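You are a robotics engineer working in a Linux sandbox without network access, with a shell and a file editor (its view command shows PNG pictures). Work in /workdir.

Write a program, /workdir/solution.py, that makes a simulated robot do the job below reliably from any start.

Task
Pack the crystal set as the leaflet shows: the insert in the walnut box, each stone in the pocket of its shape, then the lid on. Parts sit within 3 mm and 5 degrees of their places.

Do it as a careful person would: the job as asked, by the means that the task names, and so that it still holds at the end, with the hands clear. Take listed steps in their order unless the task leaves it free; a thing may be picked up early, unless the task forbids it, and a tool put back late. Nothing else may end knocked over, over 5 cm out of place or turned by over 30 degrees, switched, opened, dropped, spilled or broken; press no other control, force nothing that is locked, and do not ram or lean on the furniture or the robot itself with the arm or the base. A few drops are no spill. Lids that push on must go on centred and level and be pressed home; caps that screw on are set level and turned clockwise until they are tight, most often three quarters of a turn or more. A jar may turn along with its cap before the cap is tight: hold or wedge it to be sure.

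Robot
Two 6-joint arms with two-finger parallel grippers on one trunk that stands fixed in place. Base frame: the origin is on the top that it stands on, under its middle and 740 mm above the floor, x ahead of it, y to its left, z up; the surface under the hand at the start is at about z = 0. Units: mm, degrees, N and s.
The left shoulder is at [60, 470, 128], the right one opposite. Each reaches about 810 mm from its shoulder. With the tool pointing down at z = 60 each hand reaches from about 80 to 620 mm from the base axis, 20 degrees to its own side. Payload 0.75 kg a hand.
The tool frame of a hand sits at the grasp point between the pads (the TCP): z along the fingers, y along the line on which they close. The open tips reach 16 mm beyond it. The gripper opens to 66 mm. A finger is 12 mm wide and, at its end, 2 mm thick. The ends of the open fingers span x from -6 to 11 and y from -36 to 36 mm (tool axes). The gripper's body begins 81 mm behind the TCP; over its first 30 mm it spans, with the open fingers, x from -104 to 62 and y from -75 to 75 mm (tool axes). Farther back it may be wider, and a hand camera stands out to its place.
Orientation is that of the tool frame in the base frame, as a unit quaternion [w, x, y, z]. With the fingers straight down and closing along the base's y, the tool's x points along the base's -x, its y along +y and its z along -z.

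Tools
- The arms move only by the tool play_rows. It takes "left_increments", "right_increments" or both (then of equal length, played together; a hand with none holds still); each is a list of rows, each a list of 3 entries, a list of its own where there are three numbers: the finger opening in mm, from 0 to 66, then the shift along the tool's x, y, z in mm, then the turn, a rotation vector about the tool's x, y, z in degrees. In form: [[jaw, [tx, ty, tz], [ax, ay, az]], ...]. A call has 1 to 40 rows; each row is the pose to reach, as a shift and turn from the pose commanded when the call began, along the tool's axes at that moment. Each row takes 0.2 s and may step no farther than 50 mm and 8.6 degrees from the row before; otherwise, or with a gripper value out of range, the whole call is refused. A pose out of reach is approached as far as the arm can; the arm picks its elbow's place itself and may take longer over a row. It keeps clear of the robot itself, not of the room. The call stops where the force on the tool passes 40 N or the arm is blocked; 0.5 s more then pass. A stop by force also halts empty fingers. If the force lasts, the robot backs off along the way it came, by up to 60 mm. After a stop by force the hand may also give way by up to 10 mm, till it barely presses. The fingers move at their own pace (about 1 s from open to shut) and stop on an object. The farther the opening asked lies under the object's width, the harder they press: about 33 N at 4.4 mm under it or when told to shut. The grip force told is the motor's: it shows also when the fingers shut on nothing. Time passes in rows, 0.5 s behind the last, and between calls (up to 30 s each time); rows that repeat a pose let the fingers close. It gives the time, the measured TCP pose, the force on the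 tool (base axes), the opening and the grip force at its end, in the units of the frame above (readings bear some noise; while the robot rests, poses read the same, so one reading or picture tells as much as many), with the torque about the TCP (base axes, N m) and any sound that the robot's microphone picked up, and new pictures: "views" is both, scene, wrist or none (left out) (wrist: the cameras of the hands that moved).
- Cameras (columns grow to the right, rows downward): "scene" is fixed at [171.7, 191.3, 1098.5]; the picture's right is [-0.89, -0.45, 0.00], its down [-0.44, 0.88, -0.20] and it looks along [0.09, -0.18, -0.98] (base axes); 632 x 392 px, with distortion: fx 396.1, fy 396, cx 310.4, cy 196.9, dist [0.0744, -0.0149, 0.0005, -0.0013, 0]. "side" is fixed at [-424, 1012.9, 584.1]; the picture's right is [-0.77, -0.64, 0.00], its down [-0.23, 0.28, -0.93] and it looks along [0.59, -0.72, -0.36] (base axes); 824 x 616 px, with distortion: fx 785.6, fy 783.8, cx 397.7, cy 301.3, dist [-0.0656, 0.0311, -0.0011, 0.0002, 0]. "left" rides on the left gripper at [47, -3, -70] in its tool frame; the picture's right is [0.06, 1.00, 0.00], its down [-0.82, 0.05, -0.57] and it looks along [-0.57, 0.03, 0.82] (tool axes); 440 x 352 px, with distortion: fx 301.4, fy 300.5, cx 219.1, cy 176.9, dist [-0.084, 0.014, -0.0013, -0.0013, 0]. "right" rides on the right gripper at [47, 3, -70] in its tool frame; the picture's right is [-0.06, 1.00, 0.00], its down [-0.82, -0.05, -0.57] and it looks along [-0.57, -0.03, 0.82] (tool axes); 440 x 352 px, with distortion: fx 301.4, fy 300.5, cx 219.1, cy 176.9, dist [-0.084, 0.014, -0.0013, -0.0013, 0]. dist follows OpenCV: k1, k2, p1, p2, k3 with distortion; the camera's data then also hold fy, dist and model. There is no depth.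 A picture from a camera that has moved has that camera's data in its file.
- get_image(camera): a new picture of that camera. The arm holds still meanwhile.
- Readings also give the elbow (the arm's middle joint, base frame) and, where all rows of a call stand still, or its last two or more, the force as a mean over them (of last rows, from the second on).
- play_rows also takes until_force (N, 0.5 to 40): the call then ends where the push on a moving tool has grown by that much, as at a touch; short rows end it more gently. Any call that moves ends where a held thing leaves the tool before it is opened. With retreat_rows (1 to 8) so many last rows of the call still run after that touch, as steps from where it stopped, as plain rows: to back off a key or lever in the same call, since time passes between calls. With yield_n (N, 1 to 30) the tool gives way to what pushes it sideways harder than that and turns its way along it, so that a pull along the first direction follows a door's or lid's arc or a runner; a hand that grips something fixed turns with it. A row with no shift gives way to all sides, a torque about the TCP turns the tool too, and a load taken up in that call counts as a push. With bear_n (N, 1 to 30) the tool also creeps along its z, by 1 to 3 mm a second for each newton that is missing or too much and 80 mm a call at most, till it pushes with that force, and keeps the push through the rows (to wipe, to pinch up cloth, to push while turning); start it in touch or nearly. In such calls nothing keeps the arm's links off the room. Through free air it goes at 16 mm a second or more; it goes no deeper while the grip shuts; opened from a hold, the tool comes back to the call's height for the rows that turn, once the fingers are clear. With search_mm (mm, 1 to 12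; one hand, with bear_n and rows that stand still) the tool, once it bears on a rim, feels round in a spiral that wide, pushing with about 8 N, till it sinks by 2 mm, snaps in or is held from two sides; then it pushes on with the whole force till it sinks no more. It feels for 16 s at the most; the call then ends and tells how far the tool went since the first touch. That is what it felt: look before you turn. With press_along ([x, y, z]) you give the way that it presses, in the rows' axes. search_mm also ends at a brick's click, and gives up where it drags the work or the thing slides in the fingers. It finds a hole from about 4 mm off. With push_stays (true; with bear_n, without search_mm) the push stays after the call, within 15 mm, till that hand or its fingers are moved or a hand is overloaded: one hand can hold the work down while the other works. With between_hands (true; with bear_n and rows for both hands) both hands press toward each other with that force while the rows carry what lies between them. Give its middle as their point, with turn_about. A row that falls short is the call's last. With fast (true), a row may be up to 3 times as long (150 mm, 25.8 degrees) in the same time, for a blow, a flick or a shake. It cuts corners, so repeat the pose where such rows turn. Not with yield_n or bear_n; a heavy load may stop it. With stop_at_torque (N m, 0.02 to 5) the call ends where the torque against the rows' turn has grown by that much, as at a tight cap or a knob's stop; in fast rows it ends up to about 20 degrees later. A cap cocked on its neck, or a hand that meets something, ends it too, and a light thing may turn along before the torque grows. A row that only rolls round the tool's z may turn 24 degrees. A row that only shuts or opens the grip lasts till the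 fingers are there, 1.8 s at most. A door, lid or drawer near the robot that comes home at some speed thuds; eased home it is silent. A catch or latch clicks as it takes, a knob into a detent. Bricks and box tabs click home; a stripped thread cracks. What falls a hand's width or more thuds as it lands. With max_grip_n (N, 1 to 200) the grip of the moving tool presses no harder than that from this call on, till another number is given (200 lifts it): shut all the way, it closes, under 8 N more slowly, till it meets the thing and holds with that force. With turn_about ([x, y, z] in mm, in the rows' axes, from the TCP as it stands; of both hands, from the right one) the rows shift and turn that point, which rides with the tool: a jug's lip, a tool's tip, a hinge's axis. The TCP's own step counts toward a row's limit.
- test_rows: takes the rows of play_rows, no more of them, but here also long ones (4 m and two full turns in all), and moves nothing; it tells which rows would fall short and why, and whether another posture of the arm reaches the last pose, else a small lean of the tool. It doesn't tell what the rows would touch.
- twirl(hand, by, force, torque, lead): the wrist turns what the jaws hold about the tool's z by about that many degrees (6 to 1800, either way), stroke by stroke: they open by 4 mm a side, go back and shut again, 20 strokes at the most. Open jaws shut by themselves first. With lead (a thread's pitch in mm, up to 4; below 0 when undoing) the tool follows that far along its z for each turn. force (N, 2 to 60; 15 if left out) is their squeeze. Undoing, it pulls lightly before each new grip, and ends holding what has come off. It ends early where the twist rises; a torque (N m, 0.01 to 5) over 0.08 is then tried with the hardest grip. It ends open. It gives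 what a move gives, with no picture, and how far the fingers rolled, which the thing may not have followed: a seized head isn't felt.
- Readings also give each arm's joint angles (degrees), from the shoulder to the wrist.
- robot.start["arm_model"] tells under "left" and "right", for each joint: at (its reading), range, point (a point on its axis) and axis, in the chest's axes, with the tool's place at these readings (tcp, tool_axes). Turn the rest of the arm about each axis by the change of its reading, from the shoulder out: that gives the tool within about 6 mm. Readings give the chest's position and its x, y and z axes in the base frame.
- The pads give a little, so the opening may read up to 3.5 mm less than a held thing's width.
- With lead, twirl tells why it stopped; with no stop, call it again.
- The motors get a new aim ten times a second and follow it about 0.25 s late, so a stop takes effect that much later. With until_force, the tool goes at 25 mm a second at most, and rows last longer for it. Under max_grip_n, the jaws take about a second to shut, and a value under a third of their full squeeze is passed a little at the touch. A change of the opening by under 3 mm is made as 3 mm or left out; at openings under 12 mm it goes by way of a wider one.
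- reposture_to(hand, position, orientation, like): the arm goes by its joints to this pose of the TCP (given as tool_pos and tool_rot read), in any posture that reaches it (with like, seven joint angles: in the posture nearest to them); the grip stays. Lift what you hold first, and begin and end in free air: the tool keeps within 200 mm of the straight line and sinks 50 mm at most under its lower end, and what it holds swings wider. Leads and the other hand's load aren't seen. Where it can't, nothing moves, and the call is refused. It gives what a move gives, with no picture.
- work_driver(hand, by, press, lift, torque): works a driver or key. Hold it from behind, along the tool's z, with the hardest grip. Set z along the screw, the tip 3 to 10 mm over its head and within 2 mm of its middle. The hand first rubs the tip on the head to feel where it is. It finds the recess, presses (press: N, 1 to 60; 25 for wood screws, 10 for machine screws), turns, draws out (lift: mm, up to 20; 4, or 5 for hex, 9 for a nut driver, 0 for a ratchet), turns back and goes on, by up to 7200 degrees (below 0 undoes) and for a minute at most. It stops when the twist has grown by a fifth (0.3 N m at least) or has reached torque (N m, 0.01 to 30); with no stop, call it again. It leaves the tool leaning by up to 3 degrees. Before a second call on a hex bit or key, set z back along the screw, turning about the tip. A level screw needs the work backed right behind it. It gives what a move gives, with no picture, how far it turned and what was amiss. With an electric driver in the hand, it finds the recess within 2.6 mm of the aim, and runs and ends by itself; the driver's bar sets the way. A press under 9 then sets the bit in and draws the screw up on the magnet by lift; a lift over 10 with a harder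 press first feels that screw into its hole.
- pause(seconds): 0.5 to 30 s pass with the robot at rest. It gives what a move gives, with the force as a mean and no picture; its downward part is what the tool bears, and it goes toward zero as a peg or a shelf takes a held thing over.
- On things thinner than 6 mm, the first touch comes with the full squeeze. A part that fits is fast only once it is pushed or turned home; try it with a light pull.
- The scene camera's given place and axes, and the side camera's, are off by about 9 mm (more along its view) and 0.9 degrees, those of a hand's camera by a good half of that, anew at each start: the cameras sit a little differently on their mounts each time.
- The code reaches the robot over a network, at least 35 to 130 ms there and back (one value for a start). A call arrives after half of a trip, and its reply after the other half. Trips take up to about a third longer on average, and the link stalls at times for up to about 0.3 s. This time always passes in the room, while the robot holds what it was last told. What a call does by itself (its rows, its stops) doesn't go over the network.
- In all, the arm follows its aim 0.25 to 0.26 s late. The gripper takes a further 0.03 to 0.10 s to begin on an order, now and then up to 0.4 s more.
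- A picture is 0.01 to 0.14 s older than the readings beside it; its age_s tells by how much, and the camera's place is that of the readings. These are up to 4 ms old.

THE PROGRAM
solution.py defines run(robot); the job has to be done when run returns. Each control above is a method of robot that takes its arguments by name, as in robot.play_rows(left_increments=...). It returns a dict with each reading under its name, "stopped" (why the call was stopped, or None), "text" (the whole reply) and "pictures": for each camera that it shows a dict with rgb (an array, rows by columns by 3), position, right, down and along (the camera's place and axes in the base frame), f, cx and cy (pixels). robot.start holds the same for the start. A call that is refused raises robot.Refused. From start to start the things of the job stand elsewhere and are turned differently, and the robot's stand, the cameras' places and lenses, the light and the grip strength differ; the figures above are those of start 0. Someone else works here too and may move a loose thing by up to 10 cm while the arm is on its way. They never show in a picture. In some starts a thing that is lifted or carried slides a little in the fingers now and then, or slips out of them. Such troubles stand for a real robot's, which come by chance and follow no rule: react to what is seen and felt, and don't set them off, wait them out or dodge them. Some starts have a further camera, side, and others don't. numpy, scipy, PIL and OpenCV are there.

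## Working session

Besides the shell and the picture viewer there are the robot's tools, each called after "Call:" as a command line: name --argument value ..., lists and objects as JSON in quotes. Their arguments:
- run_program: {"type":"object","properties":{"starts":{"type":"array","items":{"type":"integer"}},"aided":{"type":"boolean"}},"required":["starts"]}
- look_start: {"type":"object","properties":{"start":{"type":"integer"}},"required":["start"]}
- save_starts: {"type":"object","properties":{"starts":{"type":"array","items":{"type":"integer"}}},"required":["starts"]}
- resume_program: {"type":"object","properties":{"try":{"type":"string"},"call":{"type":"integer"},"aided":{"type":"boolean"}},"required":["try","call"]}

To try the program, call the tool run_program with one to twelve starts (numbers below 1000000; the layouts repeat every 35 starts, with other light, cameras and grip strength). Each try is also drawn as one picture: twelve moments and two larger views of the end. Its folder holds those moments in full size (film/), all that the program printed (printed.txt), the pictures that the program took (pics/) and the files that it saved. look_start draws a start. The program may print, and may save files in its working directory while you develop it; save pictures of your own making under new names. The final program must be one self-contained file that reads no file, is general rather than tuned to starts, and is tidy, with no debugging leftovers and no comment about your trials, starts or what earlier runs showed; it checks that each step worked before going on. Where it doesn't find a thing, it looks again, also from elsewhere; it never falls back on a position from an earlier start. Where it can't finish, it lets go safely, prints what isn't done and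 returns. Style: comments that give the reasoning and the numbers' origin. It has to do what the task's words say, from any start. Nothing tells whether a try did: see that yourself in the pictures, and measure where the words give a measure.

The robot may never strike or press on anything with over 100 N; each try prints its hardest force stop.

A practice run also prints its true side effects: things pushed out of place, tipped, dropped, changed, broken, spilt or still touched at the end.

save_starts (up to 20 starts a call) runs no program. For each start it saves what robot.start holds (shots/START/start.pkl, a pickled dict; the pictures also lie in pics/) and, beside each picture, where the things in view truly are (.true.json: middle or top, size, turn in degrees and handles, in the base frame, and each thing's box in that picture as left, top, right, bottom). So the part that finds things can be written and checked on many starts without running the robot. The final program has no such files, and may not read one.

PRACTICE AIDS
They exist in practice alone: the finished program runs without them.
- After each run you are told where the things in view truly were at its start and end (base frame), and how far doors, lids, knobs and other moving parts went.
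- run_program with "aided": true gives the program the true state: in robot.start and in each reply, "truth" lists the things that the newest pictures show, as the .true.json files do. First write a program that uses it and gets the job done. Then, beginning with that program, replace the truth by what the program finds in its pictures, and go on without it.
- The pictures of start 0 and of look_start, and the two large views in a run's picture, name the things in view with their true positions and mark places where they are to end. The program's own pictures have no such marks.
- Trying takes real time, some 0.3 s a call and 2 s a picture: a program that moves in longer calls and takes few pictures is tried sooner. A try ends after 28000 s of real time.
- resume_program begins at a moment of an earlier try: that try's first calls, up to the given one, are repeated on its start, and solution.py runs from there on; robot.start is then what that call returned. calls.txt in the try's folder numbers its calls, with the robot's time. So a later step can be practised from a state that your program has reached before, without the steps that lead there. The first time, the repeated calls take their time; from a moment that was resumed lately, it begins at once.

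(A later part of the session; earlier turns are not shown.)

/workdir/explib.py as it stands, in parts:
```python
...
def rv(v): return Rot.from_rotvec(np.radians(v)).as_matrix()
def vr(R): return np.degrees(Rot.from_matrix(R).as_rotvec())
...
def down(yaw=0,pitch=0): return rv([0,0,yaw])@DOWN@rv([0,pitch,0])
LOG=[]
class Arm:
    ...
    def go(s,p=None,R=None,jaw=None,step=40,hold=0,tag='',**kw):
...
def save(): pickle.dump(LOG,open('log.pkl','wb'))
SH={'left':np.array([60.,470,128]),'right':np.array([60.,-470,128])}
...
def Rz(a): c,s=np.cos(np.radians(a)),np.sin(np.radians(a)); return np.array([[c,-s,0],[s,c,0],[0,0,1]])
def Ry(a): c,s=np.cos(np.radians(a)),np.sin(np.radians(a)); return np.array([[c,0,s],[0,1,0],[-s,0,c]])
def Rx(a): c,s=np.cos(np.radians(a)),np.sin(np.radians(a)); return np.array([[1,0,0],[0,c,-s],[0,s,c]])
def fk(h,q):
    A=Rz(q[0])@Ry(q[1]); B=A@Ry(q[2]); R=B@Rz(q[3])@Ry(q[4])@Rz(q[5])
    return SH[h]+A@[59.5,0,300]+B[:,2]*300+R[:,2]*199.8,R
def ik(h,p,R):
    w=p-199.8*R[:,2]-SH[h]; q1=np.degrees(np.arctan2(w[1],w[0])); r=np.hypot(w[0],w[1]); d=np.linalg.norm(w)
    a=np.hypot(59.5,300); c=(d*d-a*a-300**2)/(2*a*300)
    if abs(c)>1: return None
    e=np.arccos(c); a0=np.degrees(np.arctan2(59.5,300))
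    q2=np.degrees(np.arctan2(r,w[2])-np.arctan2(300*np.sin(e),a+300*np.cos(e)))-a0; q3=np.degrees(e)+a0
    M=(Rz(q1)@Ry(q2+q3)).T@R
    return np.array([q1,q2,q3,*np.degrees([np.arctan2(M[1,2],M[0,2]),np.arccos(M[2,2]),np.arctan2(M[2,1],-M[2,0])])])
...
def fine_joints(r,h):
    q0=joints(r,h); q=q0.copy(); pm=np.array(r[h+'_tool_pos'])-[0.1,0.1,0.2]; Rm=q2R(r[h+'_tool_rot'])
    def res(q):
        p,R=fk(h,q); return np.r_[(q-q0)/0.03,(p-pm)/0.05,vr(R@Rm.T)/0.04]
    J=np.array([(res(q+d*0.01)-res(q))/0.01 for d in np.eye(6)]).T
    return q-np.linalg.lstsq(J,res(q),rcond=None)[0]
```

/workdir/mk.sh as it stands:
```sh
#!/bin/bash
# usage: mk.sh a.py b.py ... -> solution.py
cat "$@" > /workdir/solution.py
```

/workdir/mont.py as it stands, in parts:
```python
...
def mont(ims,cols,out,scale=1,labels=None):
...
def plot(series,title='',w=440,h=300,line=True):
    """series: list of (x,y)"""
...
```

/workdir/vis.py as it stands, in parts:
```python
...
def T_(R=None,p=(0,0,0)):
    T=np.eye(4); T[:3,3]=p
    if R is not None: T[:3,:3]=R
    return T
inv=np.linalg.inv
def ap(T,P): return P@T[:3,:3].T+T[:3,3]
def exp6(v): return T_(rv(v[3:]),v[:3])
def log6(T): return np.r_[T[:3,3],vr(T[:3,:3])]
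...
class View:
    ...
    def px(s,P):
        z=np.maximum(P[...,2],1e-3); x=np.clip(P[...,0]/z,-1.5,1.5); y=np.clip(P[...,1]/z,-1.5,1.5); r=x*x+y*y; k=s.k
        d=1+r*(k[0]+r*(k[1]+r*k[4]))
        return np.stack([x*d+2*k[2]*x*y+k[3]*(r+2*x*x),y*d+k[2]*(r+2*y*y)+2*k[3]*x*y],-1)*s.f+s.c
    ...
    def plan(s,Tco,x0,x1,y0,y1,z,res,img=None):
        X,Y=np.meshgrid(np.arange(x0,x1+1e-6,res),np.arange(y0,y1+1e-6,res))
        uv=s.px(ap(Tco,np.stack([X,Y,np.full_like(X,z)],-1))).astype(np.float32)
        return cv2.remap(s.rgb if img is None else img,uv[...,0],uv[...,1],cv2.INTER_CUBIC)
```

View /workdir/tmp/a.png

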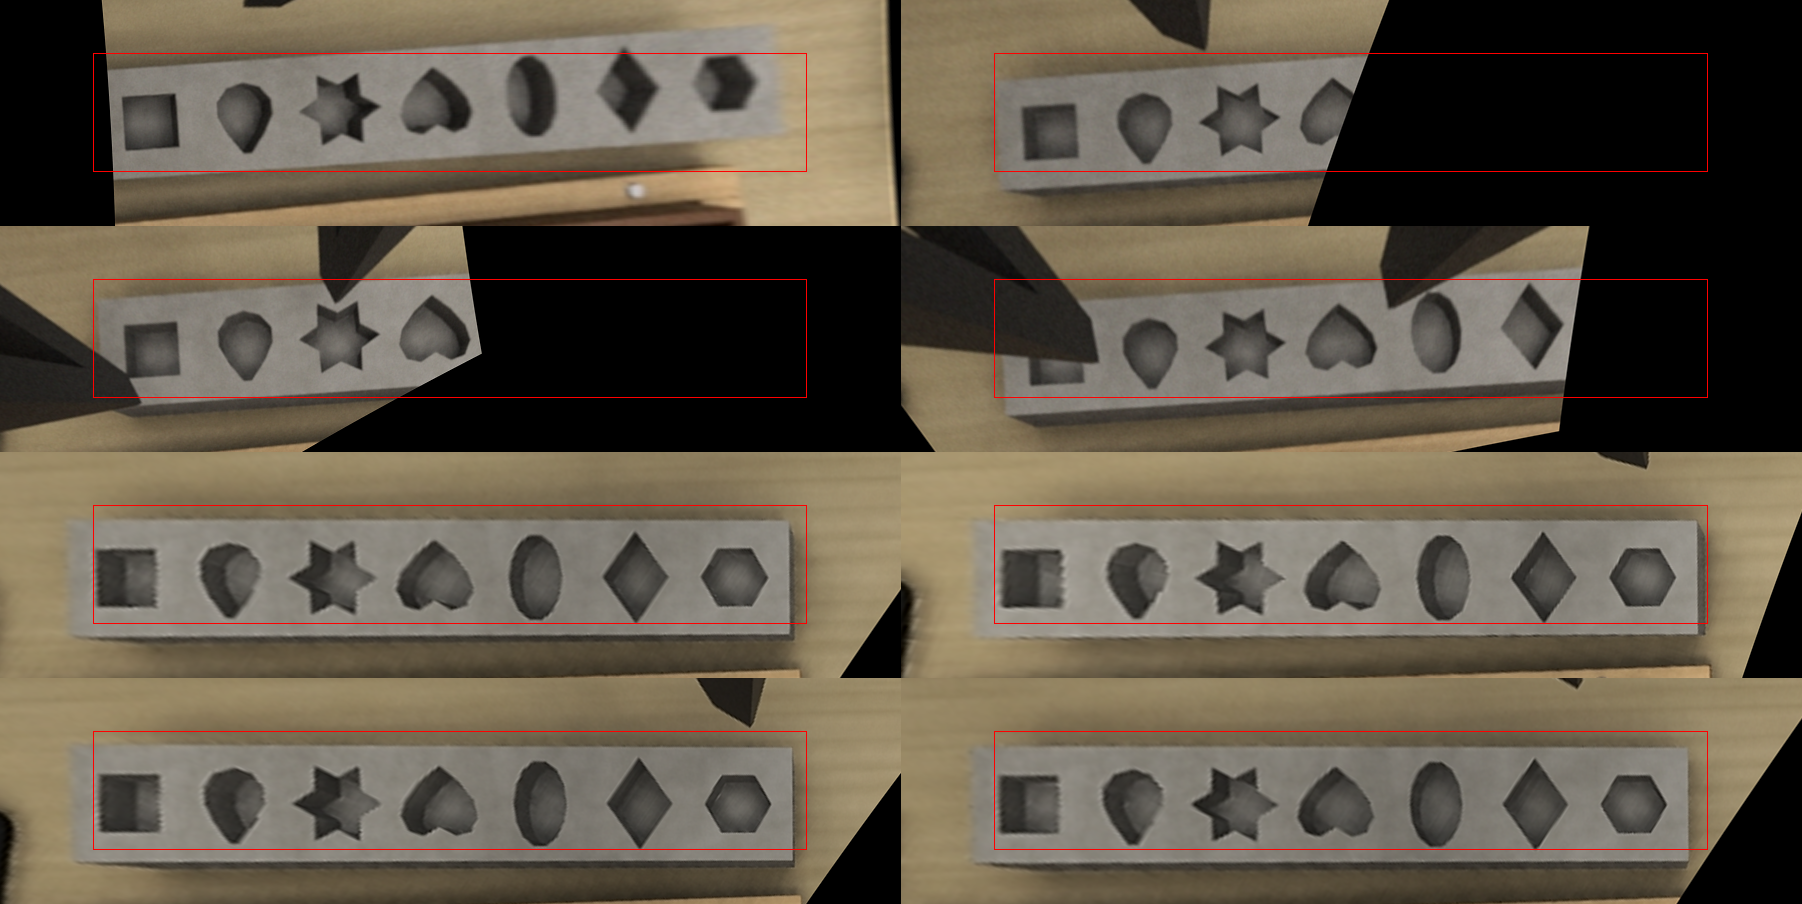

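```bash
cd /workdir; cat >> vis.py <<'EOF'
def outline(poly,z,step=1.5,margin=0.6):
    """samples P, tangents D on a ccw polygon"""
    P=[];D=[];I=[]
    poly=np.asarray(poly,float)
    for i,(a,b) in enumerate(zip(poly,np.roll(poly,-1,0))):
        l=np.linalg.norm(b-a); n=max(1,int(round((l-2*margin)/step)))
        for t in (margin+(np.arange(n)+.5)*(l-2*margin)/n)/l:
            P.append([*(a+t*(b-a)),z]); D.append([*((b-a)/l),0]); I.append((i,t))
    return np.array(P),np.array(D),np.array(I)
def rect(l,w): return np.array([[-l,-w],[l,-w],[l,w],[-l,w]])/2
def ngon(n,rx,ry=None,a0=0):
    a=np.radians(a0)+np.arange(n)*2*np.pi/n; return np.c_[rx*np.cos(a),(ry or rx)*np.sin(a)]
def dark_fingers(v):
    g=cv2.GaussianBlur(v.rgb,(0,0),1.5).max(2)
    m=cv2.morphologyEx((g<55).astype(np.uint8),cv2.MORPH_OPEN,np.ones((5,5)))
    n,lab=cv2.connectedComponents(m); keep=set(lab[-1])|set(lab[200:,0])|set(lab[200:,-1]); keep.discard(0)
    return cv2.dilate(np.isin(lab,list(keep)).astype(np.uint8),np.ones((9,9)))>0
def search(v,img,Tco,P,D,pol,rng,mask=None,sig=None):
    Pc=ap(Tco,P); u=v.px(Pc); t=v.px(ap(Tco,P+0.1*D))-u; t/=np.linalg.norm(t,axis=1,keepdims=True)+1e-12
    n=np.c_[-t[:,1],t[:,0]]
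    s=np.arange(-rng-1,rng+1.01,0.5)
    prof=0
    for o in(-0.7,0,0.7):
        g=(u[:,None]+o*t[:,None]+s[None,:,None]*n[:,None]).astype(np.float32)
        prof=prof+cv2.remap(img,g[...,0],g[...,1],cv2.INTER_CUBIC,borderMode=cv2.BORDER_REPLICATE)/3
    G=prof[:,2:]-prof[:,:-2]; s=s[1:-1]
    if G.ndim==3:
        lum=G.mean(2); mag=np.sqrt((G**2).mean(2))
        G=np.where(pol[:,None]==0,mag,lum*pol[:,None])
    else: G=np.where(pol[:,None]==0,abs(G),G*pol[:,None])
    pk=(G[:,1:-1]>=G[:,:-2])&(G[:,1:-1]>G[:,2:])
    sc=np.where(pk,G[:,1:-1],-1)*np.exp(-.5*(s[1:-1]/(sig or rng))**2)
    k=sc.argmax(1)+1; i=np.arange(len(P)); a,b,c=G[i,k-1],G[i,k],G[i,k+1]
    off=s[k]+0.25*(a-c)/np.minimum(a-2*b+c,-1e-6)
    ok=(sc.max(1)>2)&(Pc[:,2]>15)&(u[:,0]>3)&(u[:,0]<v.w-4)&(u[:,1]>3)&(u[:,1]<v.h-4)
    if mask is not None:
        ui=np.clip(u.round().astype(int),0,[v.w-1,v.h-1]); ok&=~mask[ui[:,1],ui[:,0]]
    return u,n,off,b,ok
def jac(v,Tco,P,n):
    u=v.px(ap(Tco,P))
    return np.stack([((v.px(ap(Tco@exp6(d*0.01),P))-u)*n).sum(1)/0.01 for d in np.eye(6)],1)
def fitpose(v,img,Tco,P,D,pol,ranges,mask=None,prior=(20,20,20,5,5,5)):
    T0=Tco
    for rng in ranges:
        u,n,off,st,ok=search(v,img,Tco,P,D,pol,rng,mask)
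        if ok.sum()<10: return Tco,dict(n=0,rms=9)
        J=jac(v,Tco,P[ok],n[ok]); r=off[ok]; x=np.zeros(6); W=np.diag(1/np.array(prior,float)**2); e=log6(inv(T0)@Tco)
        for it in range(6):
            res=r-J@x; c=max(0.35,rng*0.6**(it+1))
            w=np.minimum(st[ok],15)/15/(1+(res/c)**2)**2/0.5**2
            H=J.T@(J*w[:,None])+W; x=np.linalg.solve(H,J.T@(w*r)-W@e)
        Tco=Tco@exp6(x)
    res=r-J@x
    return Tco,dict(n=int((abs(res)<0.8).sum()),tot=int(ok.sum()),rms=float(np.median(abs(res))),H=H)
def draw(v,Tco,P,scale=2,im=None,col=(0,0,255)):
    if im is None: im=cv2.resize(v.rgb[:,:,::-1],None,fx=scale,fy=scale,interpolation=cv2.INTER_CUBIC)
    for u in (v.px(ap(Tco,P))+.5)*scale-.5:
        if 0<=u[0]<im.shape[1]-1 and 0<=u[1]<im.shape[0]-1: im[int(round(u[1])),int(round(u[0]))]=col
    return im
EOF
cat > b1.py <<'EOF'
import pickle,numpy as np
from vis import *
from mont import *
L=pickle.load(open('runs/004_start16/log.pkl','rb'))
S=[e for e in L if e['tag']=='cal']
To=T_(Rz(92),[359,33,0])
star=np.array([ngon(12,1)[i]*(17.3 if i%2==0 else 10) for i in range(12)])
drop=np.r_[ngon(12,11.7,a0=150)[:9]+[0,-3.3],[[0,15.5]]]
heart=np.array([[0,-15],[9,-8],[13.5,-1],[15,5],[12.5,11],[6,13],[0,9.5],[-6,13],[-12.5,11],[-15,5],[-13.5,-1],[-9,-8]])
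polys=[rect(23.5,23.5),drop,star,heart,ngon(20,10.5,17),ngon(4,13,18.5),ngon(6,13.4)]
parts=[outline(p+[40.5*(i-3),0],22) for i,p in enumerate(polys)]
P=np.vstack([p[0] for p in parts]);D=np.vstack([p[1] for p in parts]); pol=np.ones(len(P))
o=outline(rect(285,47),22,3); P=np.r_[P,o[0]];D=np.r_[D,o[1]];pol=np.r_[pol,np.zeros(len(o[0]))]
tm=np.zeros((int(60/.5)+1,int(300/.5)+1),np.float32)
cv2.fillPoly(tm,[((rect(285,47)+[150,30])*2*16).astype(np.int32)],1,shift=4)
for i,p in enumerate(polys): cv2.fillPoly(tm,[((p+[150+40.5*(i-3),30])*2*16).astype(np.int32)],-1.5,shift=4)
out=[];ims=[]
for k,e in enumerate(S):
    v=View(e['r']['pictures'][e['hand']]); m=dark_fingers(v); T=inv(v.T)@To
    g=v.rgb.astype(np.float32); grey=np.clip(1-(g[...,0]-g[...,2])/(g[...,0]+10)*4,0,1)
    f=(grey*(g.mean(2)-90)*~m).astype(np.float32); best=None
    for a in range(-5,6):
        T1=T@T_(Rz(a)); pl=v.plan(T1,-170,170,-50,50,22,.5,f)
        c=cv2.matchTemplate(pl,tm,cv2.TM_CCORR); _,mx,_,loc=cv2.minMaxLoc(c)
        if best is None or mx>best[0]: best=mx,T1@T_(None,[loc[0]*.5-20,loc[1]*.5-20,0])
    img=cv2.GaussianBlur(g,(0,0),.6)
    T2,info=fitpose(v,img,best[1],P,D,pol,[8,6,4,3,2,2],m)
    out.append(T2); 
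    if k%6==0: print(k,info['n'],info['tot'],round(info['rms'],2),log6(inv(To)@v.T@T2))
pickle.dump(out,open('tmp/poses004.pkl','wb'))
acc=0;W=0
for e,T in zip(S,out):
    v=View(e['r']['pictures'][e['hand']]); m=dark_fingers(v)
    pl=v.plan(T,-150,150,-28,28,22,.08).astype(np.float32)
    vis=v.plan(T,-150,150,-28,28,22,.08,(~m).astype(np.float32)).clip(0,1)
    c=inv(T)[:3,3]; X=np.arange(-150,150+1e-6,.08); w=vis*(100/np.sqrt((X-c[0])**2+c[1]**2+(c[2]-22)**2))**6
    acc=acc+pl*w[...,None];W=W+w
im=(acc/np.maximum(W,1e-6)[...,None]*1.5).clip(0,255).astype(np.uint8)[:,:,::-1].copy()
cv2.imwrite('tmp/insert_fused.png',im)
for x in range(-150,151,10): cv2.line(im,(int((x+150)/.08),0),(int((x+150)/.08),12),(0,0,255)); cv2.putText(im,str(x),(int((x+150)/.08)-10,30),0,.5,(0,0,255))
cv2.imwrite('tmp/a.png',np.vstack([im[:,:1875],im[:,1875:3750]]))
EOF
time python3 b1.py
```

```text
0 520 567 0.16 [ 2.97 -4.67 -8.74  0.95 -0.44 -3.85]
6 318 363 0.23 [-4.8  -2.91 -9.47  0.58 -0.66 -3.56]
12 112 126 0.12 [-4.74 -8.31 -8.14 -1.2  -1.26 -3.62]
18 212 248 0.19 [-4.64 -0.47 -7.28  1.85 -2.05 -3.31]
24 242 286 0.2 [-4.93 -1.55 -8.89  0.92 -1.19 -3.48]
30 535 573 0.13 [ 1.31 -6.39 -9.57  0.75 -0.39 -3.91]
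36 465 496 0.16 [  0.31  -7.78 -10.46   0.4   -0.45  -3.73]
42 209 243 0.14 [ -0.2   -8.08 -10.5   -0.56  -1.52  -3.31]
48 536 598 0.13 [-9.12  4.52 -2.92  0.35  1.24 -0.38]
54 149 193 0.32 [-7.79 -6.74 -8.86 -0.4  -1.68  0.86]
60 205 259 0.19 [-9.83 -3.82 -2.59 -0.13  1.44 -0.29]
66 517 598 0.15 [-7.6   4.36 -2.75  0.31  1.27 -0.33]
72 294 343 0.22 [-8.88 -4.45 -5.   -0.63  1.05 -0.18]
78 270 306 0.18 [-11.15   0.31  -3.15  -0.01   1.36  -0.32]
84 388 431 0.16 [-11.57  -1.41  -4.29   0.1    1.56  -0.44]
real	0m56.718s
user	0m48.051s
sys	0m11.974s
```

View /workdir/tmp/a.png

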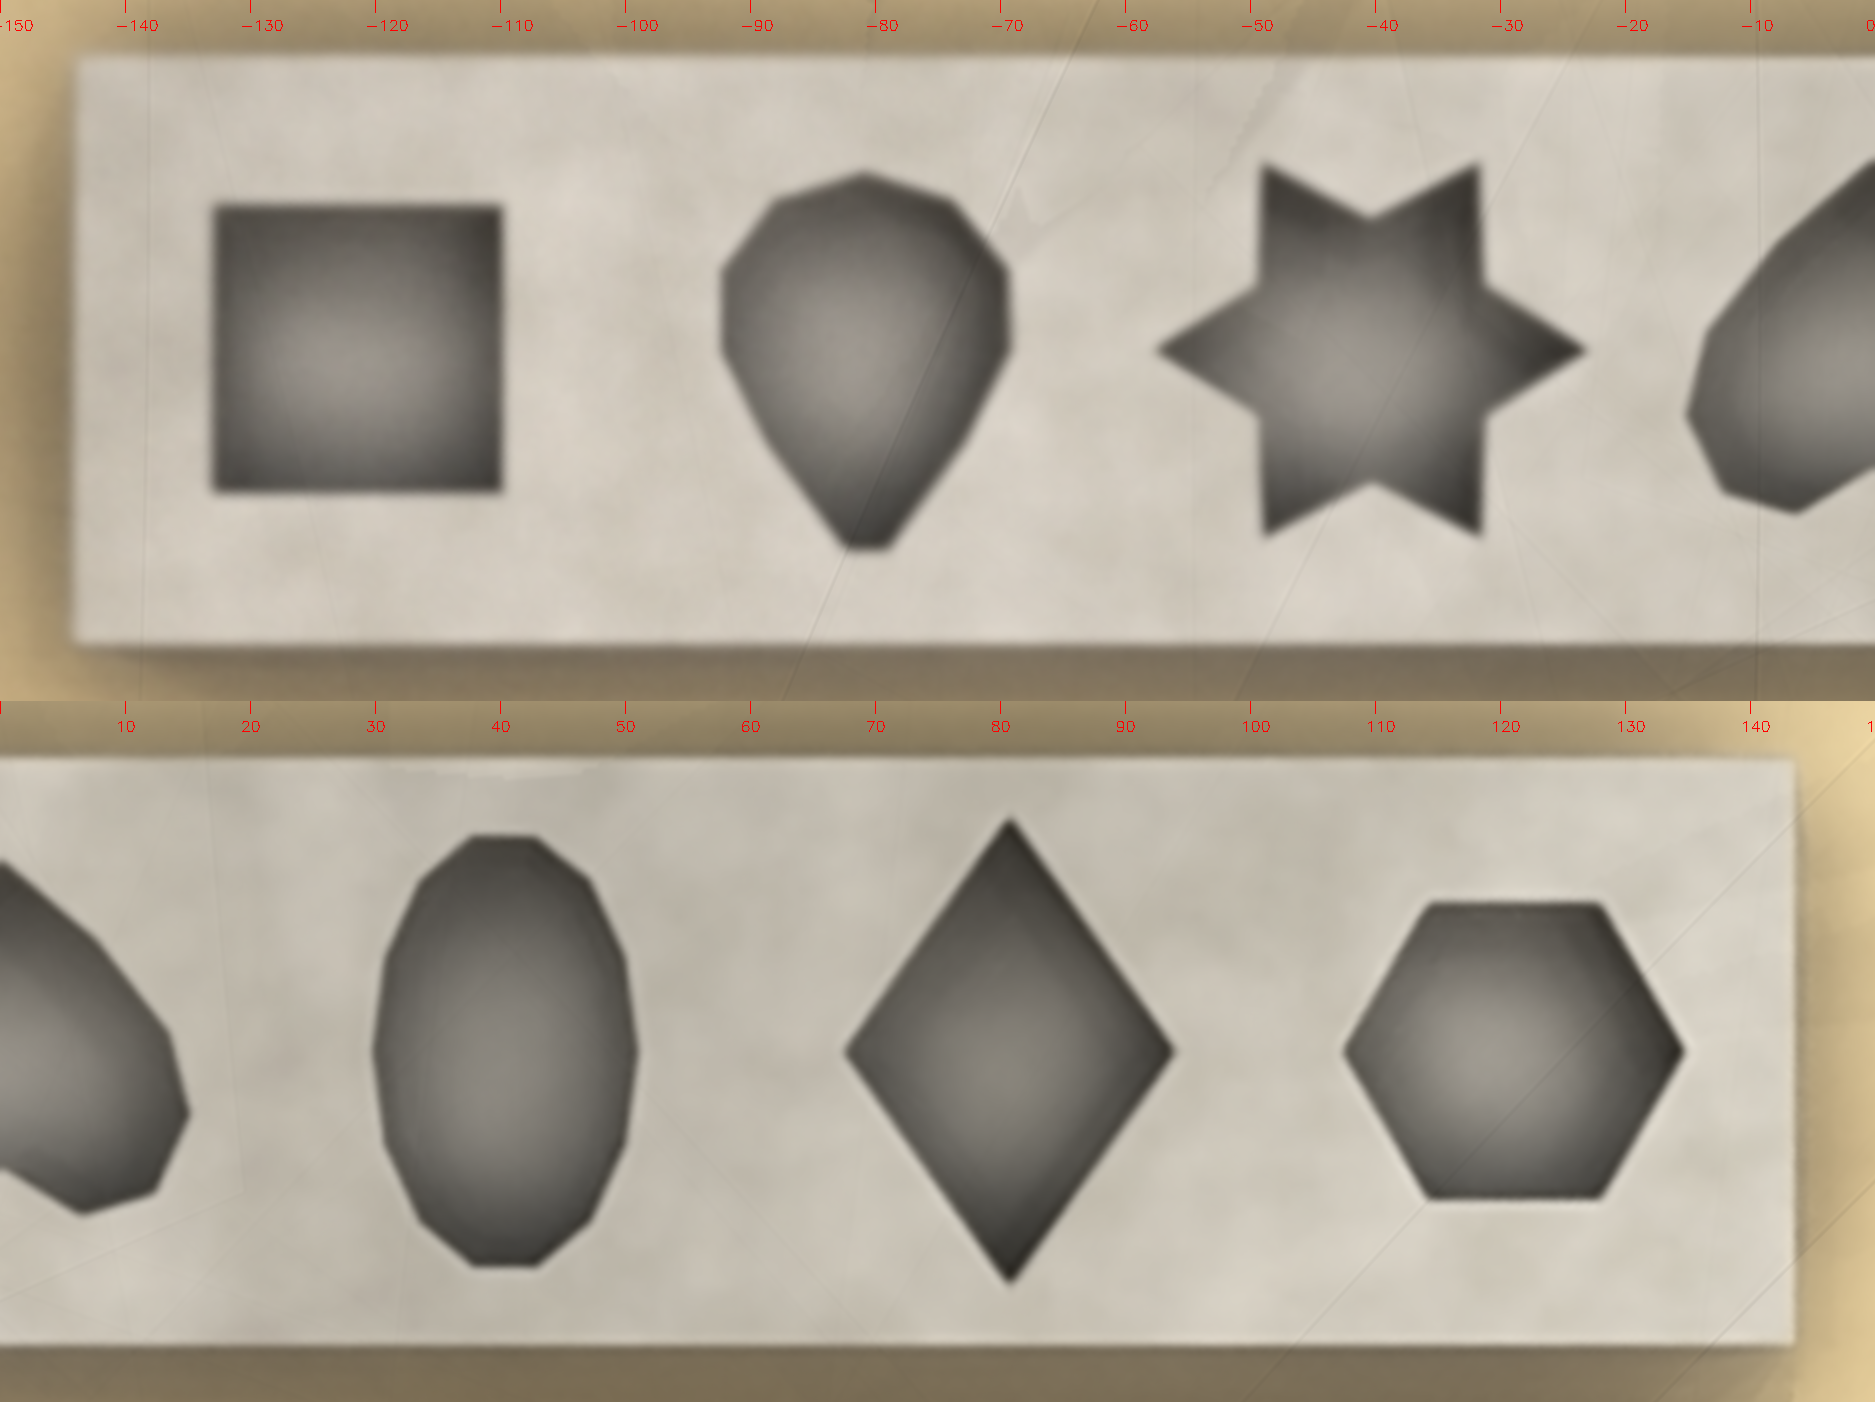

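```bash
cd /workdir; cat > b2.py <<'EOF'
import pickle,numpy as np
from vis import *
from mont import *
L=pickle.load(open('runs/004_start16/log.pkl','rb'))
S=[e for e in L if e['tag']=='cal']
poses=pickle.load(open('tmp/poses004.pkl','rb'))
def mirror(h):
    h=np.array(h,float); return np.r_[h,[[-x,y] for x,y in h[::-1] if abs(x)>1e-9]]
def polys(p):
    star=ngon(12,1)*np.array([p[1],p[2]]*6)[:,None]
    drop=mirror([[0,p[3]],*p[4:14].reshape(5,2)])
    heart=mirror([[0,p[14]],*p[15:25].reshape(5,2),[0,p[25]]])
    o=p[27:33].reshape(3,2); oval=mirror([*(o[::-1]*[1,-1]),[p[26],0],*o])
    Q=[rect(p[0],p[0]),drop,star,heart,oval,ngon(4,p[33],p[34]),ngon(6,p[35])]
    return [q+[40*(i-3),0] for i,q in enumerate(Q)]+[rect(p[36],p[37])]
p=np.array([23.2,17.4,10.5,-14.3,7,-11.9,11.5,-6.4,11.7,0,8,7.3,1.9,16,-15.3,7.7,-8.9,13.4,-1.6,15.2,5.1,12.4,11.3,6.6,13.1,9.3,10.6,9.6,7.4,6.7,13.6,2.6,17.3,13.2,18.7,13.7,287.5,47.2])/1.0125
poses=[T_(T[:3,:3],T[:3,3]+T[:3,:3]@[0,0,22])for T in poses]
for T in poses: T[:3,3]/=1.0125
V=[View(e['r']['pictures'][e['hand']]) for e in S]; M=[dark_fingers(v) for v in V]; IM=[cv2.GaussianBlur(v.rgb.astype(np.float32),(0,0),.6) for v in V]
for it in range(3):
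    Q=polys(p); parts=[outline(q,0,1.2 if i<7 else 3,1.0) for i,q in enumerate(Q)]
    P=np.vstack([a[0] for a in parts]);D=np.vstack([a[1] for a in parts]);pol=np.concatenate([np.full(len(a[0]),float(i<7)) for i,a in enumerate(parts)])
    def pts(p): return np.vstack([ (lambda i,t:q[i]*(1-t)+np.roll(q,-1,0)[i]*t)(a[2][:,0].astype(int),a[2][:,1:]) for q,a in zip(polys(p),parts)])
    dP=[np.c_[pts(p+d*.01)-pts(p),np.zeros(len(P))] for d in np.eye(len(p))]
    n_=len(p)+8; H=np.eye(n_)*1.;H[-8:,-8:]*=1e-4;b=np.zeros(n_); infos=[]
    for k,v in enumerate(V):
        poses[k],info=fitpose(v,IM[k],poses[k],P,D,pol,[3,2,2],M[k]); infos.append(info)
        u,n,off,st,ok=search(v,IM[k],poses[k],P,D,pol,2,M[k])
        J=jac(v,poses[k],P[ok],n[ok]); Jp=np.stack([((v.px(ap(poses[k],P[ok]+d[ok]))-u[ok])*n[ok]).sum(1)/.01 for d in dP],1)
        Jc=np.zeros((ok.sum(),8)); o=4*(S[k]['hand']=='left')
        Jc[:,o]=((u[ok]-v.c)/v.f*n[ok]).sum(1); Jc[:,o+1:o+3]=n[ok]; Jc[:,o+3]=pol[ok]
        Jp=np.c_[Jp,Jc]
        w=np.minimum(st[ok],15)/15/(1+(off[ok]/.4)**2)**2/.2**2
        A=J.T@(J*w[:,None]);B=J.T@(Jp*w[:,None]);K=np.linalg.solve(A,B).T
        H+=Jp.T@(Jp*w[:,None])-K@B; b+=Jp.T@(w*off[ok])-K@(J.T@(w*off[ok]))
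    x=np.linalg.solve(H,b); print('df,dcx,dcy,bias',x[-8:],np.sqrt(np.diag(inv(H)))[-8:])
    keep=list(range(len(p)))+[len(p)+3,len(p)+7]
    x=np.linalg.solve(H[np.ix_(keep,keep)],b[keep]); p=p+x[:len(p)]; print(p,x[-2:],np.median([i['rms'] for i in infos]))
pickle.dump((p,polys(p),poses,[i['H'] for i in infos]),open('tmp/insert_model.pkl','wb'))
EOF
python3 b2.py
cat > b3.py <<'EOF'
import pickle,numpy as np
from vis import *
from scipy.optimize import least_squares
L=pickle.load(open('runs/004_start16/log.pkl','rb'))
idx=[i for i,e in enumerate(L) if e['tag']=='cal']
p,Q,poses,Hs=pickle.load(open('tmp/insert_model.pkl','rb'))
def frames(h,q):
    A=Rz(q[0])@Ry(q[1]); B=A@Ry(q[2]); C=B@Rz(q[3]); D=C@Ry(q[4]); R=D@Rz(q[5])
    S=SH[h]; E=S+A@[59.5,0,300]; W=E+B[:,2]*300
    return [S,S,E,W,W,W],[np.array([0,0,1.]),A[:,1],A[:,1],B[:,2],C[:,1],R[:,2]],R
def grav(h,q):
    P,Ax,R=frames(h,q); ms=[((P[1]+P[2])/2,0.8,1),((P[2]+P[3])/2,.8,2),(P[3]+R[:,2]*90,.8,5)]
    return np.array([sum(np.cross(c-P[j],[0,0,-9.81*m])@Ax[j]/1000 for c,m,last in ms if j<=last) for j in range(6)])
for h in['right','left']:
    K=[k for k,i in enumerate(idx) if L[i]['hand']==h]
    qs=[fine_joints(L[idx[k]]['r'],h) for k in K]; qp=[fine_joints(L[idx[k]-1]['r'],h) for k in K]
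    V=[View(L[idx[k]]['r']['pictures'][h]) for k in K]
    mounts=[inv(T_(*fk(h,q)[::-1]))@v.T for q,v in zip(qs,V)]
    print(h,'mount',np.mean([log6(m) for m in mounts],0),np.std([log6(m) for m in mounts],0))
    M0=mounts[0]; G=[grav(h,q) for q in qs]
    Ls=[np.linalg.cholesky(inv(inv(Hs[k])+np.diag([.3,.3,.3,.1,.1,.1])**2)).T for k in K]
    def res(x,raw=False):
        To=T_(Rz(92),[359,33,22])@exp6(x[30:36]); out=[]
        for k,q,q0,g,v,m,Lk in zip(K,qs,qp,G,V,mounts,Ls):
            qq=q+x[:6]+x[12:18]*g+x[18:24]*np.sign(q-q0)+x[24:30]*np.tanh(g/.05)
            Tc=T_(*fk(h,qq)[::-1])@m@exp6(x[6:12])
            e=log6(inv(poses[k])@inv(Tc)@To)
            if raw: 
                E=inv(To@inv(poses[k])@inv(m))@Tc@inv(m); Rt=fk(h,q)[1]; e=log6(E); out.append(np.r_[Rt@e[:3],Rt@e[3:]])
            else: out.append(Lk@e)
        return np.array(out) if raw else np.r_[np.concatenate(out),x/sig]
    for name,sg in [('offsets+mount',[3]*6+[5]*3+[1]*3+[1e-4]*18),('+sag',[3]*6+[5]*3+[1]*3+[1]*6+[1e-4]*12),('+dir',[3]*6+[5]*3+[1]*3+[1]*12+[1e-4]*6),('+gsign',[3]*6+[5]*3+[1]*3+[1]*18)]:
        sig=np.r_[sg,.3,.3,.1,.02,.02,.3]
        r=least_squares(res,np.zeros(36),x_scale=sig,loss='soft_l1'); e=res(r.x,True)
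        print(name,round(r.cost),'mad',1.48*np.median(abs(e),0)); print(r.x.reshape(6,6)[[i for i in range(5) if sig[i*6+1]>1e-3]])
EOF
python3 b3.py
```

```text
df,dcx,dcy,bias [ 0.07  0.15 -0.36 -0.16 -1.44 -0.74 -0.45 -0.  ] [0.5  0.2  0.37 0.01 0.47 0.16 0.32 0.01]
[ 23.06  17.35  10.49 -14.16   7.02 -11.88  11.43  -6.34  11.59   0.06   7.93   7.47   1.73  15.94 -15.31   7.71  -8.78  13.44  -1.47  15.08   5.09  12.25  11.28   6.41  13.08   9.28  10.57   9.57
   7.45   6.78  13.52   2.5   17.11  13.24  18.72  13.66 284.36  46.6 ] [-0.16 -0.01] 0.09419888085157285
df,dcx,dcy,bias [ 0.16  0.19 -0.38 -0.14 -1.27 -0.61 -0.51  0.  ] [0.51 0.2  0.38 0.01 0.41 0.14 0.28 0.01]
[ 23.07  17.38  10.5  -14.15   7.06 -11.89  11.44  -6.32  11.58   0.07   7.97   7.43   1.71  15.96 -15.35   7.72  -8.77  13.45  -1.48  15.09   5.12  12.22  11.31   6.4   13.09   9.3   10.58   9.57
   7.48   6.78  13.55   2.48  17.11  13.26  18.76  13.67 284.45  46.59] [-0.14  0.  ] 0.07984941785034153
df,dcx,dcy,bias [ 0.03  0.18 -0.51 -0.14 -1.25 -0.62 -0.52  0.  ] [0.51 0.2  0.38 0.01 0.41 0.14 0.28 0.01]
[ 23.07  17.39  10.5  -14.15   7.08 -11.89  11.44  -6.32  11.58   0.07   7.98   7.43   1.7   15.96 -15.36   7.73  -8.76  13.46  -1.48  15.09   5.13  12.21  11.32   6.4   13.09   9.3   10.58   9.57
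   7.49   6.78  13.56   2.48  17.11  13.27  18.76  13.68 284.48  46.59] [-0.14  0.  ] 0.07956891041091725
right mount [ 47.42   2.45 -70.62 -26.89 -28.55  90.3 ] [0.4  0.27 0.18 0.03 0.04 0.03]
offsets+mount 29 mad [0.35 0.2  0.22 0.08 0.2  0.03]
[[ 0.53  0.21 -0.17 -1.13 -0.28 -2.63]
 [-0.17  2.55 -9.2  -0.03  0.12 -0.28]]
+sag 28 mad [0.37 0.18 0.21 0.08 0.18 0.03]
[[ 0.54  0.36 -0.24 -1.14 -0.28 -2.63]
 [-0.19  2.73 -9.55 -0.05  0.13 -0.27]
 [-0.   -0.01  0.   -0.19 -0.06  0.  ]]
+dir 28 mad [0.38 0.17 0.2  0.07 0.18 0.03]
[[ 0.54  0.35 -0.23 -1.14 -0.28 -2.62]
 [-0.2   2.75 -9.58 -0.05  0.13 -0.27]
 [ 0.   -0.01  0.   -0.2  -0.07 -0.  ]
 [-0.   -0.   -0.   -0.01 -0.    0.01]]
+gsign 27 mad [0.37 0.17 0.18 0.07 0.19 0.03]
[[ 0.54  0.32 -0.22 -1.14 -0.29 -2.63]
 [-0.21  2.74 -9.58 -0.04  0.13 -0.28]
 [-0.   -0.01  0.01 -0.32 -0.05 -0.  ]
 [-0.   -0.   -0.   -0.01  0.    0.01]
 [ 0.    0.04 -0.02  0.03 -0.   -0.  ]]
left mount [ 46.48  -2.73 -69.82 -28.11 -26.45  83.65] [0.41 0.76 0.23 0.04 0.03 0.03]
offsets+mount 32 mad [0.48 0.15 0.22 0.05 0.25 0.03]
[[-0.06  0.23 -0.49  0.58  1.35 -0.05]
 [ 4.65  2.59 -2.39  0.05  0.31 -0.03]]
+sag 27 mad [0.5  0.21 0.25 0.06 0.23 0.03]
[[-0.15  0.58 -1.01  0.63  1.37 -0.04]
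 [ 4.63  2.79 -2.8   0.03  0.31 -0.04]
 [-0.   -0.02  0.09 -0.33  0.06  0.  ]]
+dir 26 mad [0.48 0.19 0.21 0.06 0.24 0.03]
[[-0.15  0.54 -1.01  0.64  1.37 -0.05]
 [ 4.64  2.79 -2.78  0.03  0.3  -0.04]
 [-0.   -0.02  0.09 -0.31  0.06  0.  ]
 [ 0.   -0.    0.    0.01  0.   -0.01]]
+gsign 26 mad [0.49 0.18 0.21 0.06 0.25 0.03]
[[-0.15  0.49 -0.91  0.64  1.37 -0.05]
 [ 4.64  2.79 -2.79  0.03  0.3  -0.05]
 [ 0.   -0.02  0.09 -0.28  0.02  0.  ]
 [ 0.   -0.    0.    0.01  0.   -0.01]
 [ 0.    0.05 -0.1  -0.01  0.01  0.  ]]
```

```bash
cd /workdir
cat > e3.py <<'EOF'
def run(robot):
    t0=time.time()
    L=Arm(robot,'left'); R=Arm(robot,'right')
    T={t['name']:t for t in robot.start['truth']}
    rng=np.random.default_rng(2)
    L.go([250,330,220],down(0))
    R.go([274,-50,150],down(0)); R.go([274,-50,60],down(0),hold=3)
    q0=ik('right',R.p,R.R)
    for rep in range(2):
        for k in list(range(0,30))+list(range(30,0,-1)):
            d=k*0.06*np.ones(6); d[1]=0.03*(k-15)+(0.5 if k<30 and len(LOG)%1==0 else 0)
            d[1]=0
            p,M=fk('right',q0+d)
            R.go(p,M,tag='stair')
    R.go([274,-50,100],down(0)); R.go([274,-50,70],down(0))
    q0=ik('right',R.p,R.R)
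    for k in range(30):
        p,M=fk('right',q0+[0,0.06*k,0,0,0,0]); R.go(p,M,tag='stair2')
    def tour(A,n,lookf,tag,zmin,dr,xmax=385,yaws=(-100,100)):
        k=0;tries=0
        while k<n and tries<5000:
            tries+=1
            M=Rz(rng.uniform(*yaws))@down(0,rng.uniform(0,35) if k%3 else 0)@Rx(rng.uniform(-8,8))
            p=lookf()-rng.uniform(*dr)*(M@np.array([-0.35,0,0.937]))-M@[47,0,-70]
            if p[2]<zmin or p[0]>xmax or p[0]<130 or not ok(A.n,p,M): continue
            q=ik(A.n,p,M)
            if abs(q[5])>150 or abs(q[5]-ik(A.n,A.p,A.R)[5])>100 or np.hypot(*(p-SH[A.n])[:2])<230: continue
            if not all(ok(A.n,A.p+(p-A.p)*t,A.R@rv(vr(A.R.T@M)*t)) for t in np.linspace(0,1,6)): continue
            A.go(p,M,views='wrist',tag=tag,hold=1); k+=1
    b=np.array(T['walnut box']['centre'])
    tour(R,22,lambda:b+[0,rng.uniform(-150,-20),10],'box',65,(125,280))
    for n in ['jasper cube','carnelian drop','calcite star','aventurine heart','amazonite oval','lapis diamond','amethyst point']:
        tour(R,6,lambda:np.array(T[n]['centre'])+[0,0,10],n,60,(115,170))
    R.go([250,-250,200],down(0))
    R.go([200,-100,100],down(0))
    for j in [66,58,50,42,34,26,18,10,0]: R.go(jaw=j,hold=3,views='wrist',tag='jaw')
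    R.go([250,-330,220],down(0),jaw=66)
    L.go([274,100,160],down(0))
    tour(L,22,lambda:b+[0,rng.uniform(20,150),10],'box',65,(125,280))
    L.go([330,250,200],down(0))
    c=np.array(T['walnut lid']['centre']); a=Rz(T['walnut lid']['yaw'])[:,0]
    tour(L,24,lambda:c+a*rng.uniform(-130,130)+[0,0,17],'lid',80,(130,300),xmax=520)
    L.go([300,250,200],down(0))
    L.go([170,170,100],down(0))
    for j in [66,58,50,42,34,26,18,10,0]: L.go(jaw=j,hold=3,views='wrist',tag='jaw')
    print('real',time.time()-t0)
    for e in LOG: e['r'].pop('text',None)
    save()
EOF
./mk.sh explib.py e3.py
```

```text
(no output)
```

Call:
run_program --starts '[25]' --aided true

```text
start 25: the program ran to its end; ended at 400 s after 284 calls; force stops 0; side effects: none; picture: runs/005_start25/film.png
truly, at the start (base frame, mm): pocket insert middle [471.0, 170.0, 11.0], turned -90.0 degrees; jasper cube middle [325.0, -318.0, 15.0], turned -79.0 degrees; carnelian drop middle [270.0, -244.0, 15.0], turned -24.0 degrees; calcite star middle [200.0, -310.0, 15.0], turned -84.0 degrees; aventurine heart middle [394.0, -252.0, 15.0], turned -129.0 degrees; amazonite oval middle [205.0, -240.0, 15.0], turned -34.0 degrees; lapis diamond middle [262.0, -314.0, 15.0], turned -119.0 degrees; amethyst point middle [332.0, -249.0, 18.0], turned -74.0 degrees; walnut lid middle [324.0, 452.0, 17.0], turned -161.0 degrees; walnut box middle [274.0, 10.0, 10.0], turned -90.0 degrees; sorting tray middle [297.0, -282.0, 5.0], turned -94.0 degrees; leaflet middle [617.0, -4.0, 133.0], turned -90.0 degrees; barrel bead middle [258.0, -509.0, 22.0], turned -90.0 degrees; faceted bead middle [370.0, -565.0, 18.0], turned -90.0 degrees; wheel bead middle [314.0, -565.0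, 15.0], turned -90.0 degrees; bead board middle [314.0, -565.0, 7.0], turned -90.0 degrees
truly, at the end (base frame, mm): pocket insert middle [471.0, 170.0, 11.0], turned -90.0 degrees; jasper cube middle [325.0, -318.0, 15.0], turned -79.0 degrees; carnelian drop middle [270.0, -244.0, 15.0], turned -24.0 degrees; calcite star middle [200.0, -310.0, 15.0], turned -84.0 degrees; aventurine heart middle [394.0, -252.0, 15.0], turned -129.0 degrees; amazonite oval middle [205.0, -240.0, 15.0], turned -34.0 degrees; lapis diamond middle [262.0, -314.0, 15.0], turned -119.0 degrees; amethyst point middle [332.0, -249.0, 18.0], turned -74.0 degrees; walnut lid middle [324.0, 452.0, 17.0], turned -161.0 degrees; walnut box middle [274.0, 10.0, 10.0], turned -90.0 degrees; sorting tray middle [297.0, -282.0, 5.0], turned -94.0 degrees; barrel bead middle [258.0, -509.0, 22.0], turned -90.0 degrees; round bead middle [258.0, -565.0, 19.0], turned -90.0 degrees; wheel bead middle [314.0, -565.0, 15.0], turned -90.0 degrees; bead board middle [314.0, -565.0, 7.0], turned -90.0 degrees; faceted bead middle [370.0, -565.0, 18.0], turned -90.0 degrees
0.2, -1.1] w 66.1 0.0 q [-1.1, 25.7, 0.0, 70.7, -0.1, 115.6, -5.2] 
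lid left t=375.6 cmd [333.45 460.98 245.65] err [ 1.65  1.62 -2.15] rot [-1.23  0.58 -0.27] F [4.9, 0.4, 1.6] w 66.1 0.0 q [-11.3, -13.2, 0.0, 103.5, 18.0, 95.8, 80.7] 
lid left t=377.6 cmd [318.73 447.15 167.63] err [ 0.77 -0.25 -1.23] rot [-0.96  0.64  0.42] F [3.1, 0.7, 1.1] w 66.1 0.1 q [1.7, -19.7, 0.0, 122.3, 4.7, 73.9, 48.7] 
lid left t=379.6 cmd [434.21 467.34 233.46] err [-4.01 -0.04 -1.36] rot [-0.71 -0.17 -0.27] F [-4.1, -0.4, -2.5] w 66.1 0.1 q [-5.0, 4.0, 0.0, 85.0, 10.1, 94.4, 88.6] 
lid left t=382.2 cmd [306.46 453.65  87.52] err [1.64 0.05 3.08] rot [-0.96 -0.7   0.55] F [0.7, 0.5, 2.1] w 66.1 0.0 q [-7.5, 5.7, 0.0, 117.1, 14.1, 87.4, 13.5] 
 left t=384.2 cmd [300. 250. 200.] err [-1.2  1.2  1.5] rot [-0.57 -0.11  0.34] F [-2.7, 2.3, -2.0] w 66.1 0.2 q [42.2, -6.8, 0.0, 102.9, 0.4, 83.4, 42.4] 
 left t=385.8 cmd [170. 170. 100.] err [ 1.7 -0.3  6.1] rot [-1.03 -0.46  0.11] F [1.0, -1.7, 1.5] w 66.1 0.1 q [69.6, -2.9, 0.0, 117.6, 0.0, 64.3, 69.7] 
jaw left t=387.2 cmd [170. 170. 100.] err [ 0.5 -0.7  5.2] rot [-1.03 -0.46  0.  ] F [1.6, -1.6, 2.5] w 66.1 0.0 q [69.9, -2.9, 0.0, 117.7, -0.1, 64.2, 69.9] 
jaw left t=388.8 cmd [170. 170. 100.] err [ 0.1 -1.   4.5] rot [-1.03 -0.57  0.11] F [1.0, -0.5, 2.6] w 58.0 0.0 q [70.0, -2.9, 0.0, 117.8, -0.2, 63.9, 70.1] 
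jaw left t=390.4 cmd [170. 170. 100.] err [ 0.  -0.8  4.3] rot [-1.03 -0.57  0.11] F [-1.0, 0.1, 0.1] w 49.9 0.1 q [70.0, -2.9, 0.0, 117.8, -0.2, 63.9, 70.1] 
jaw left t=392.0 cmd [170. 170. 100.] err [ 0.  -0.4  3.3] rot [-0.8  -0.46  0.11] F [-0.8, 0.6, 0.7] w 42.0 0.1 q [70.0, -2.7, 0.0, 117.8, -0.2, 64.0, 70.1] 
jaw left t=393.6 cmd [170. 170. 100.] err [-0.1 -0.4  3.1] rot [-0.69 -0.57  0.11] F [-0.6, 0.8, -0.3] w 33.9 0.0 q [70.1, -2.7, 0.0, 117.9, -0.3, 64.0, 70.3] 
jaw left t=395.2 cmd [170. 170. 100.] err [-0.2 -0.3  3. ] rot [-0.69 -0.8   0.11] F [-0.6, 0.0, 0.8] w 26.1 0.0 q [70.2, -2.7, 0.0, 117.9, -0.5, 63.9, 70.5] 
jaw left t=396.8 cmd [170. 170. 100.] err [-0.4 -0.7  2.8] rot [-0.69 -0.69  0.11] F [-0.5, -1.2, 1.3] w 18.0 0.0 q [70.2, -2.7, 0.0, 117.9, -0.4, 63.8, 70.5] 
jaw left t=398.4 cmd [170. 170. 100.] err [ 0.  -0.4  2.6] rot [-0.69 -0.8   0.11] F [0.6, 0.0, 1.1] w 9.9 0.1 q [70.2, -2.7, 0.0, 118.0, -0.6, 63.8, 70.5] 
jaw left t=400.0 cmd [170. 170. 100.] err [-0.2 -0.6  2.3] rot [-0.69 -0.69  0.11] F [0.3, -0.7, 0.6] w 0.0 25.7 q [70.2, -2.6, 0.0, 118.0, -0.5, 63.7, 70.4] 
real 308.13026905059814
```

```bash
cd /workdir; python3 - <<'EOF'
import pickle,numpy as np
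from explib import *
from mont import *
L=pickle.load(open('runs/005_start25/log.pkl','rb'))
S=[e for e in L if e['tag']=='stair']
qc=np.array([ik('right',e['p'],e['R']) for e in S]);qm=np.array([fine_joints(e['r'],'right') for e in S])
ims=[plot([(qc[a:a+30,j],qm[a:a+30,j]) for a in(0,30,60,90)],f'j{j}') for j in (0,2,3,4,5)]
S2=[e for e in L if e['tag']=='stair2']
qc2=np.array([ik('right',e['p'],e['R']) for e in S2]);qm2=np.array([fine_joints(e['r'],'right') for e in S2])
ims+=[plot([(qc2[:,1],qm2[:,1])],'j1'),plot([(np.arange(30),qm2[:,j]-qc2[:,j]) for j in (0,2,3,4,5)],'others at rest'),plot([(np.arange(120),qm[:,1]-qc[:,1])],'j1 at rest')]
mont(ims,4,'tmp/a.png')
EOF
```

```text
(no output)
```

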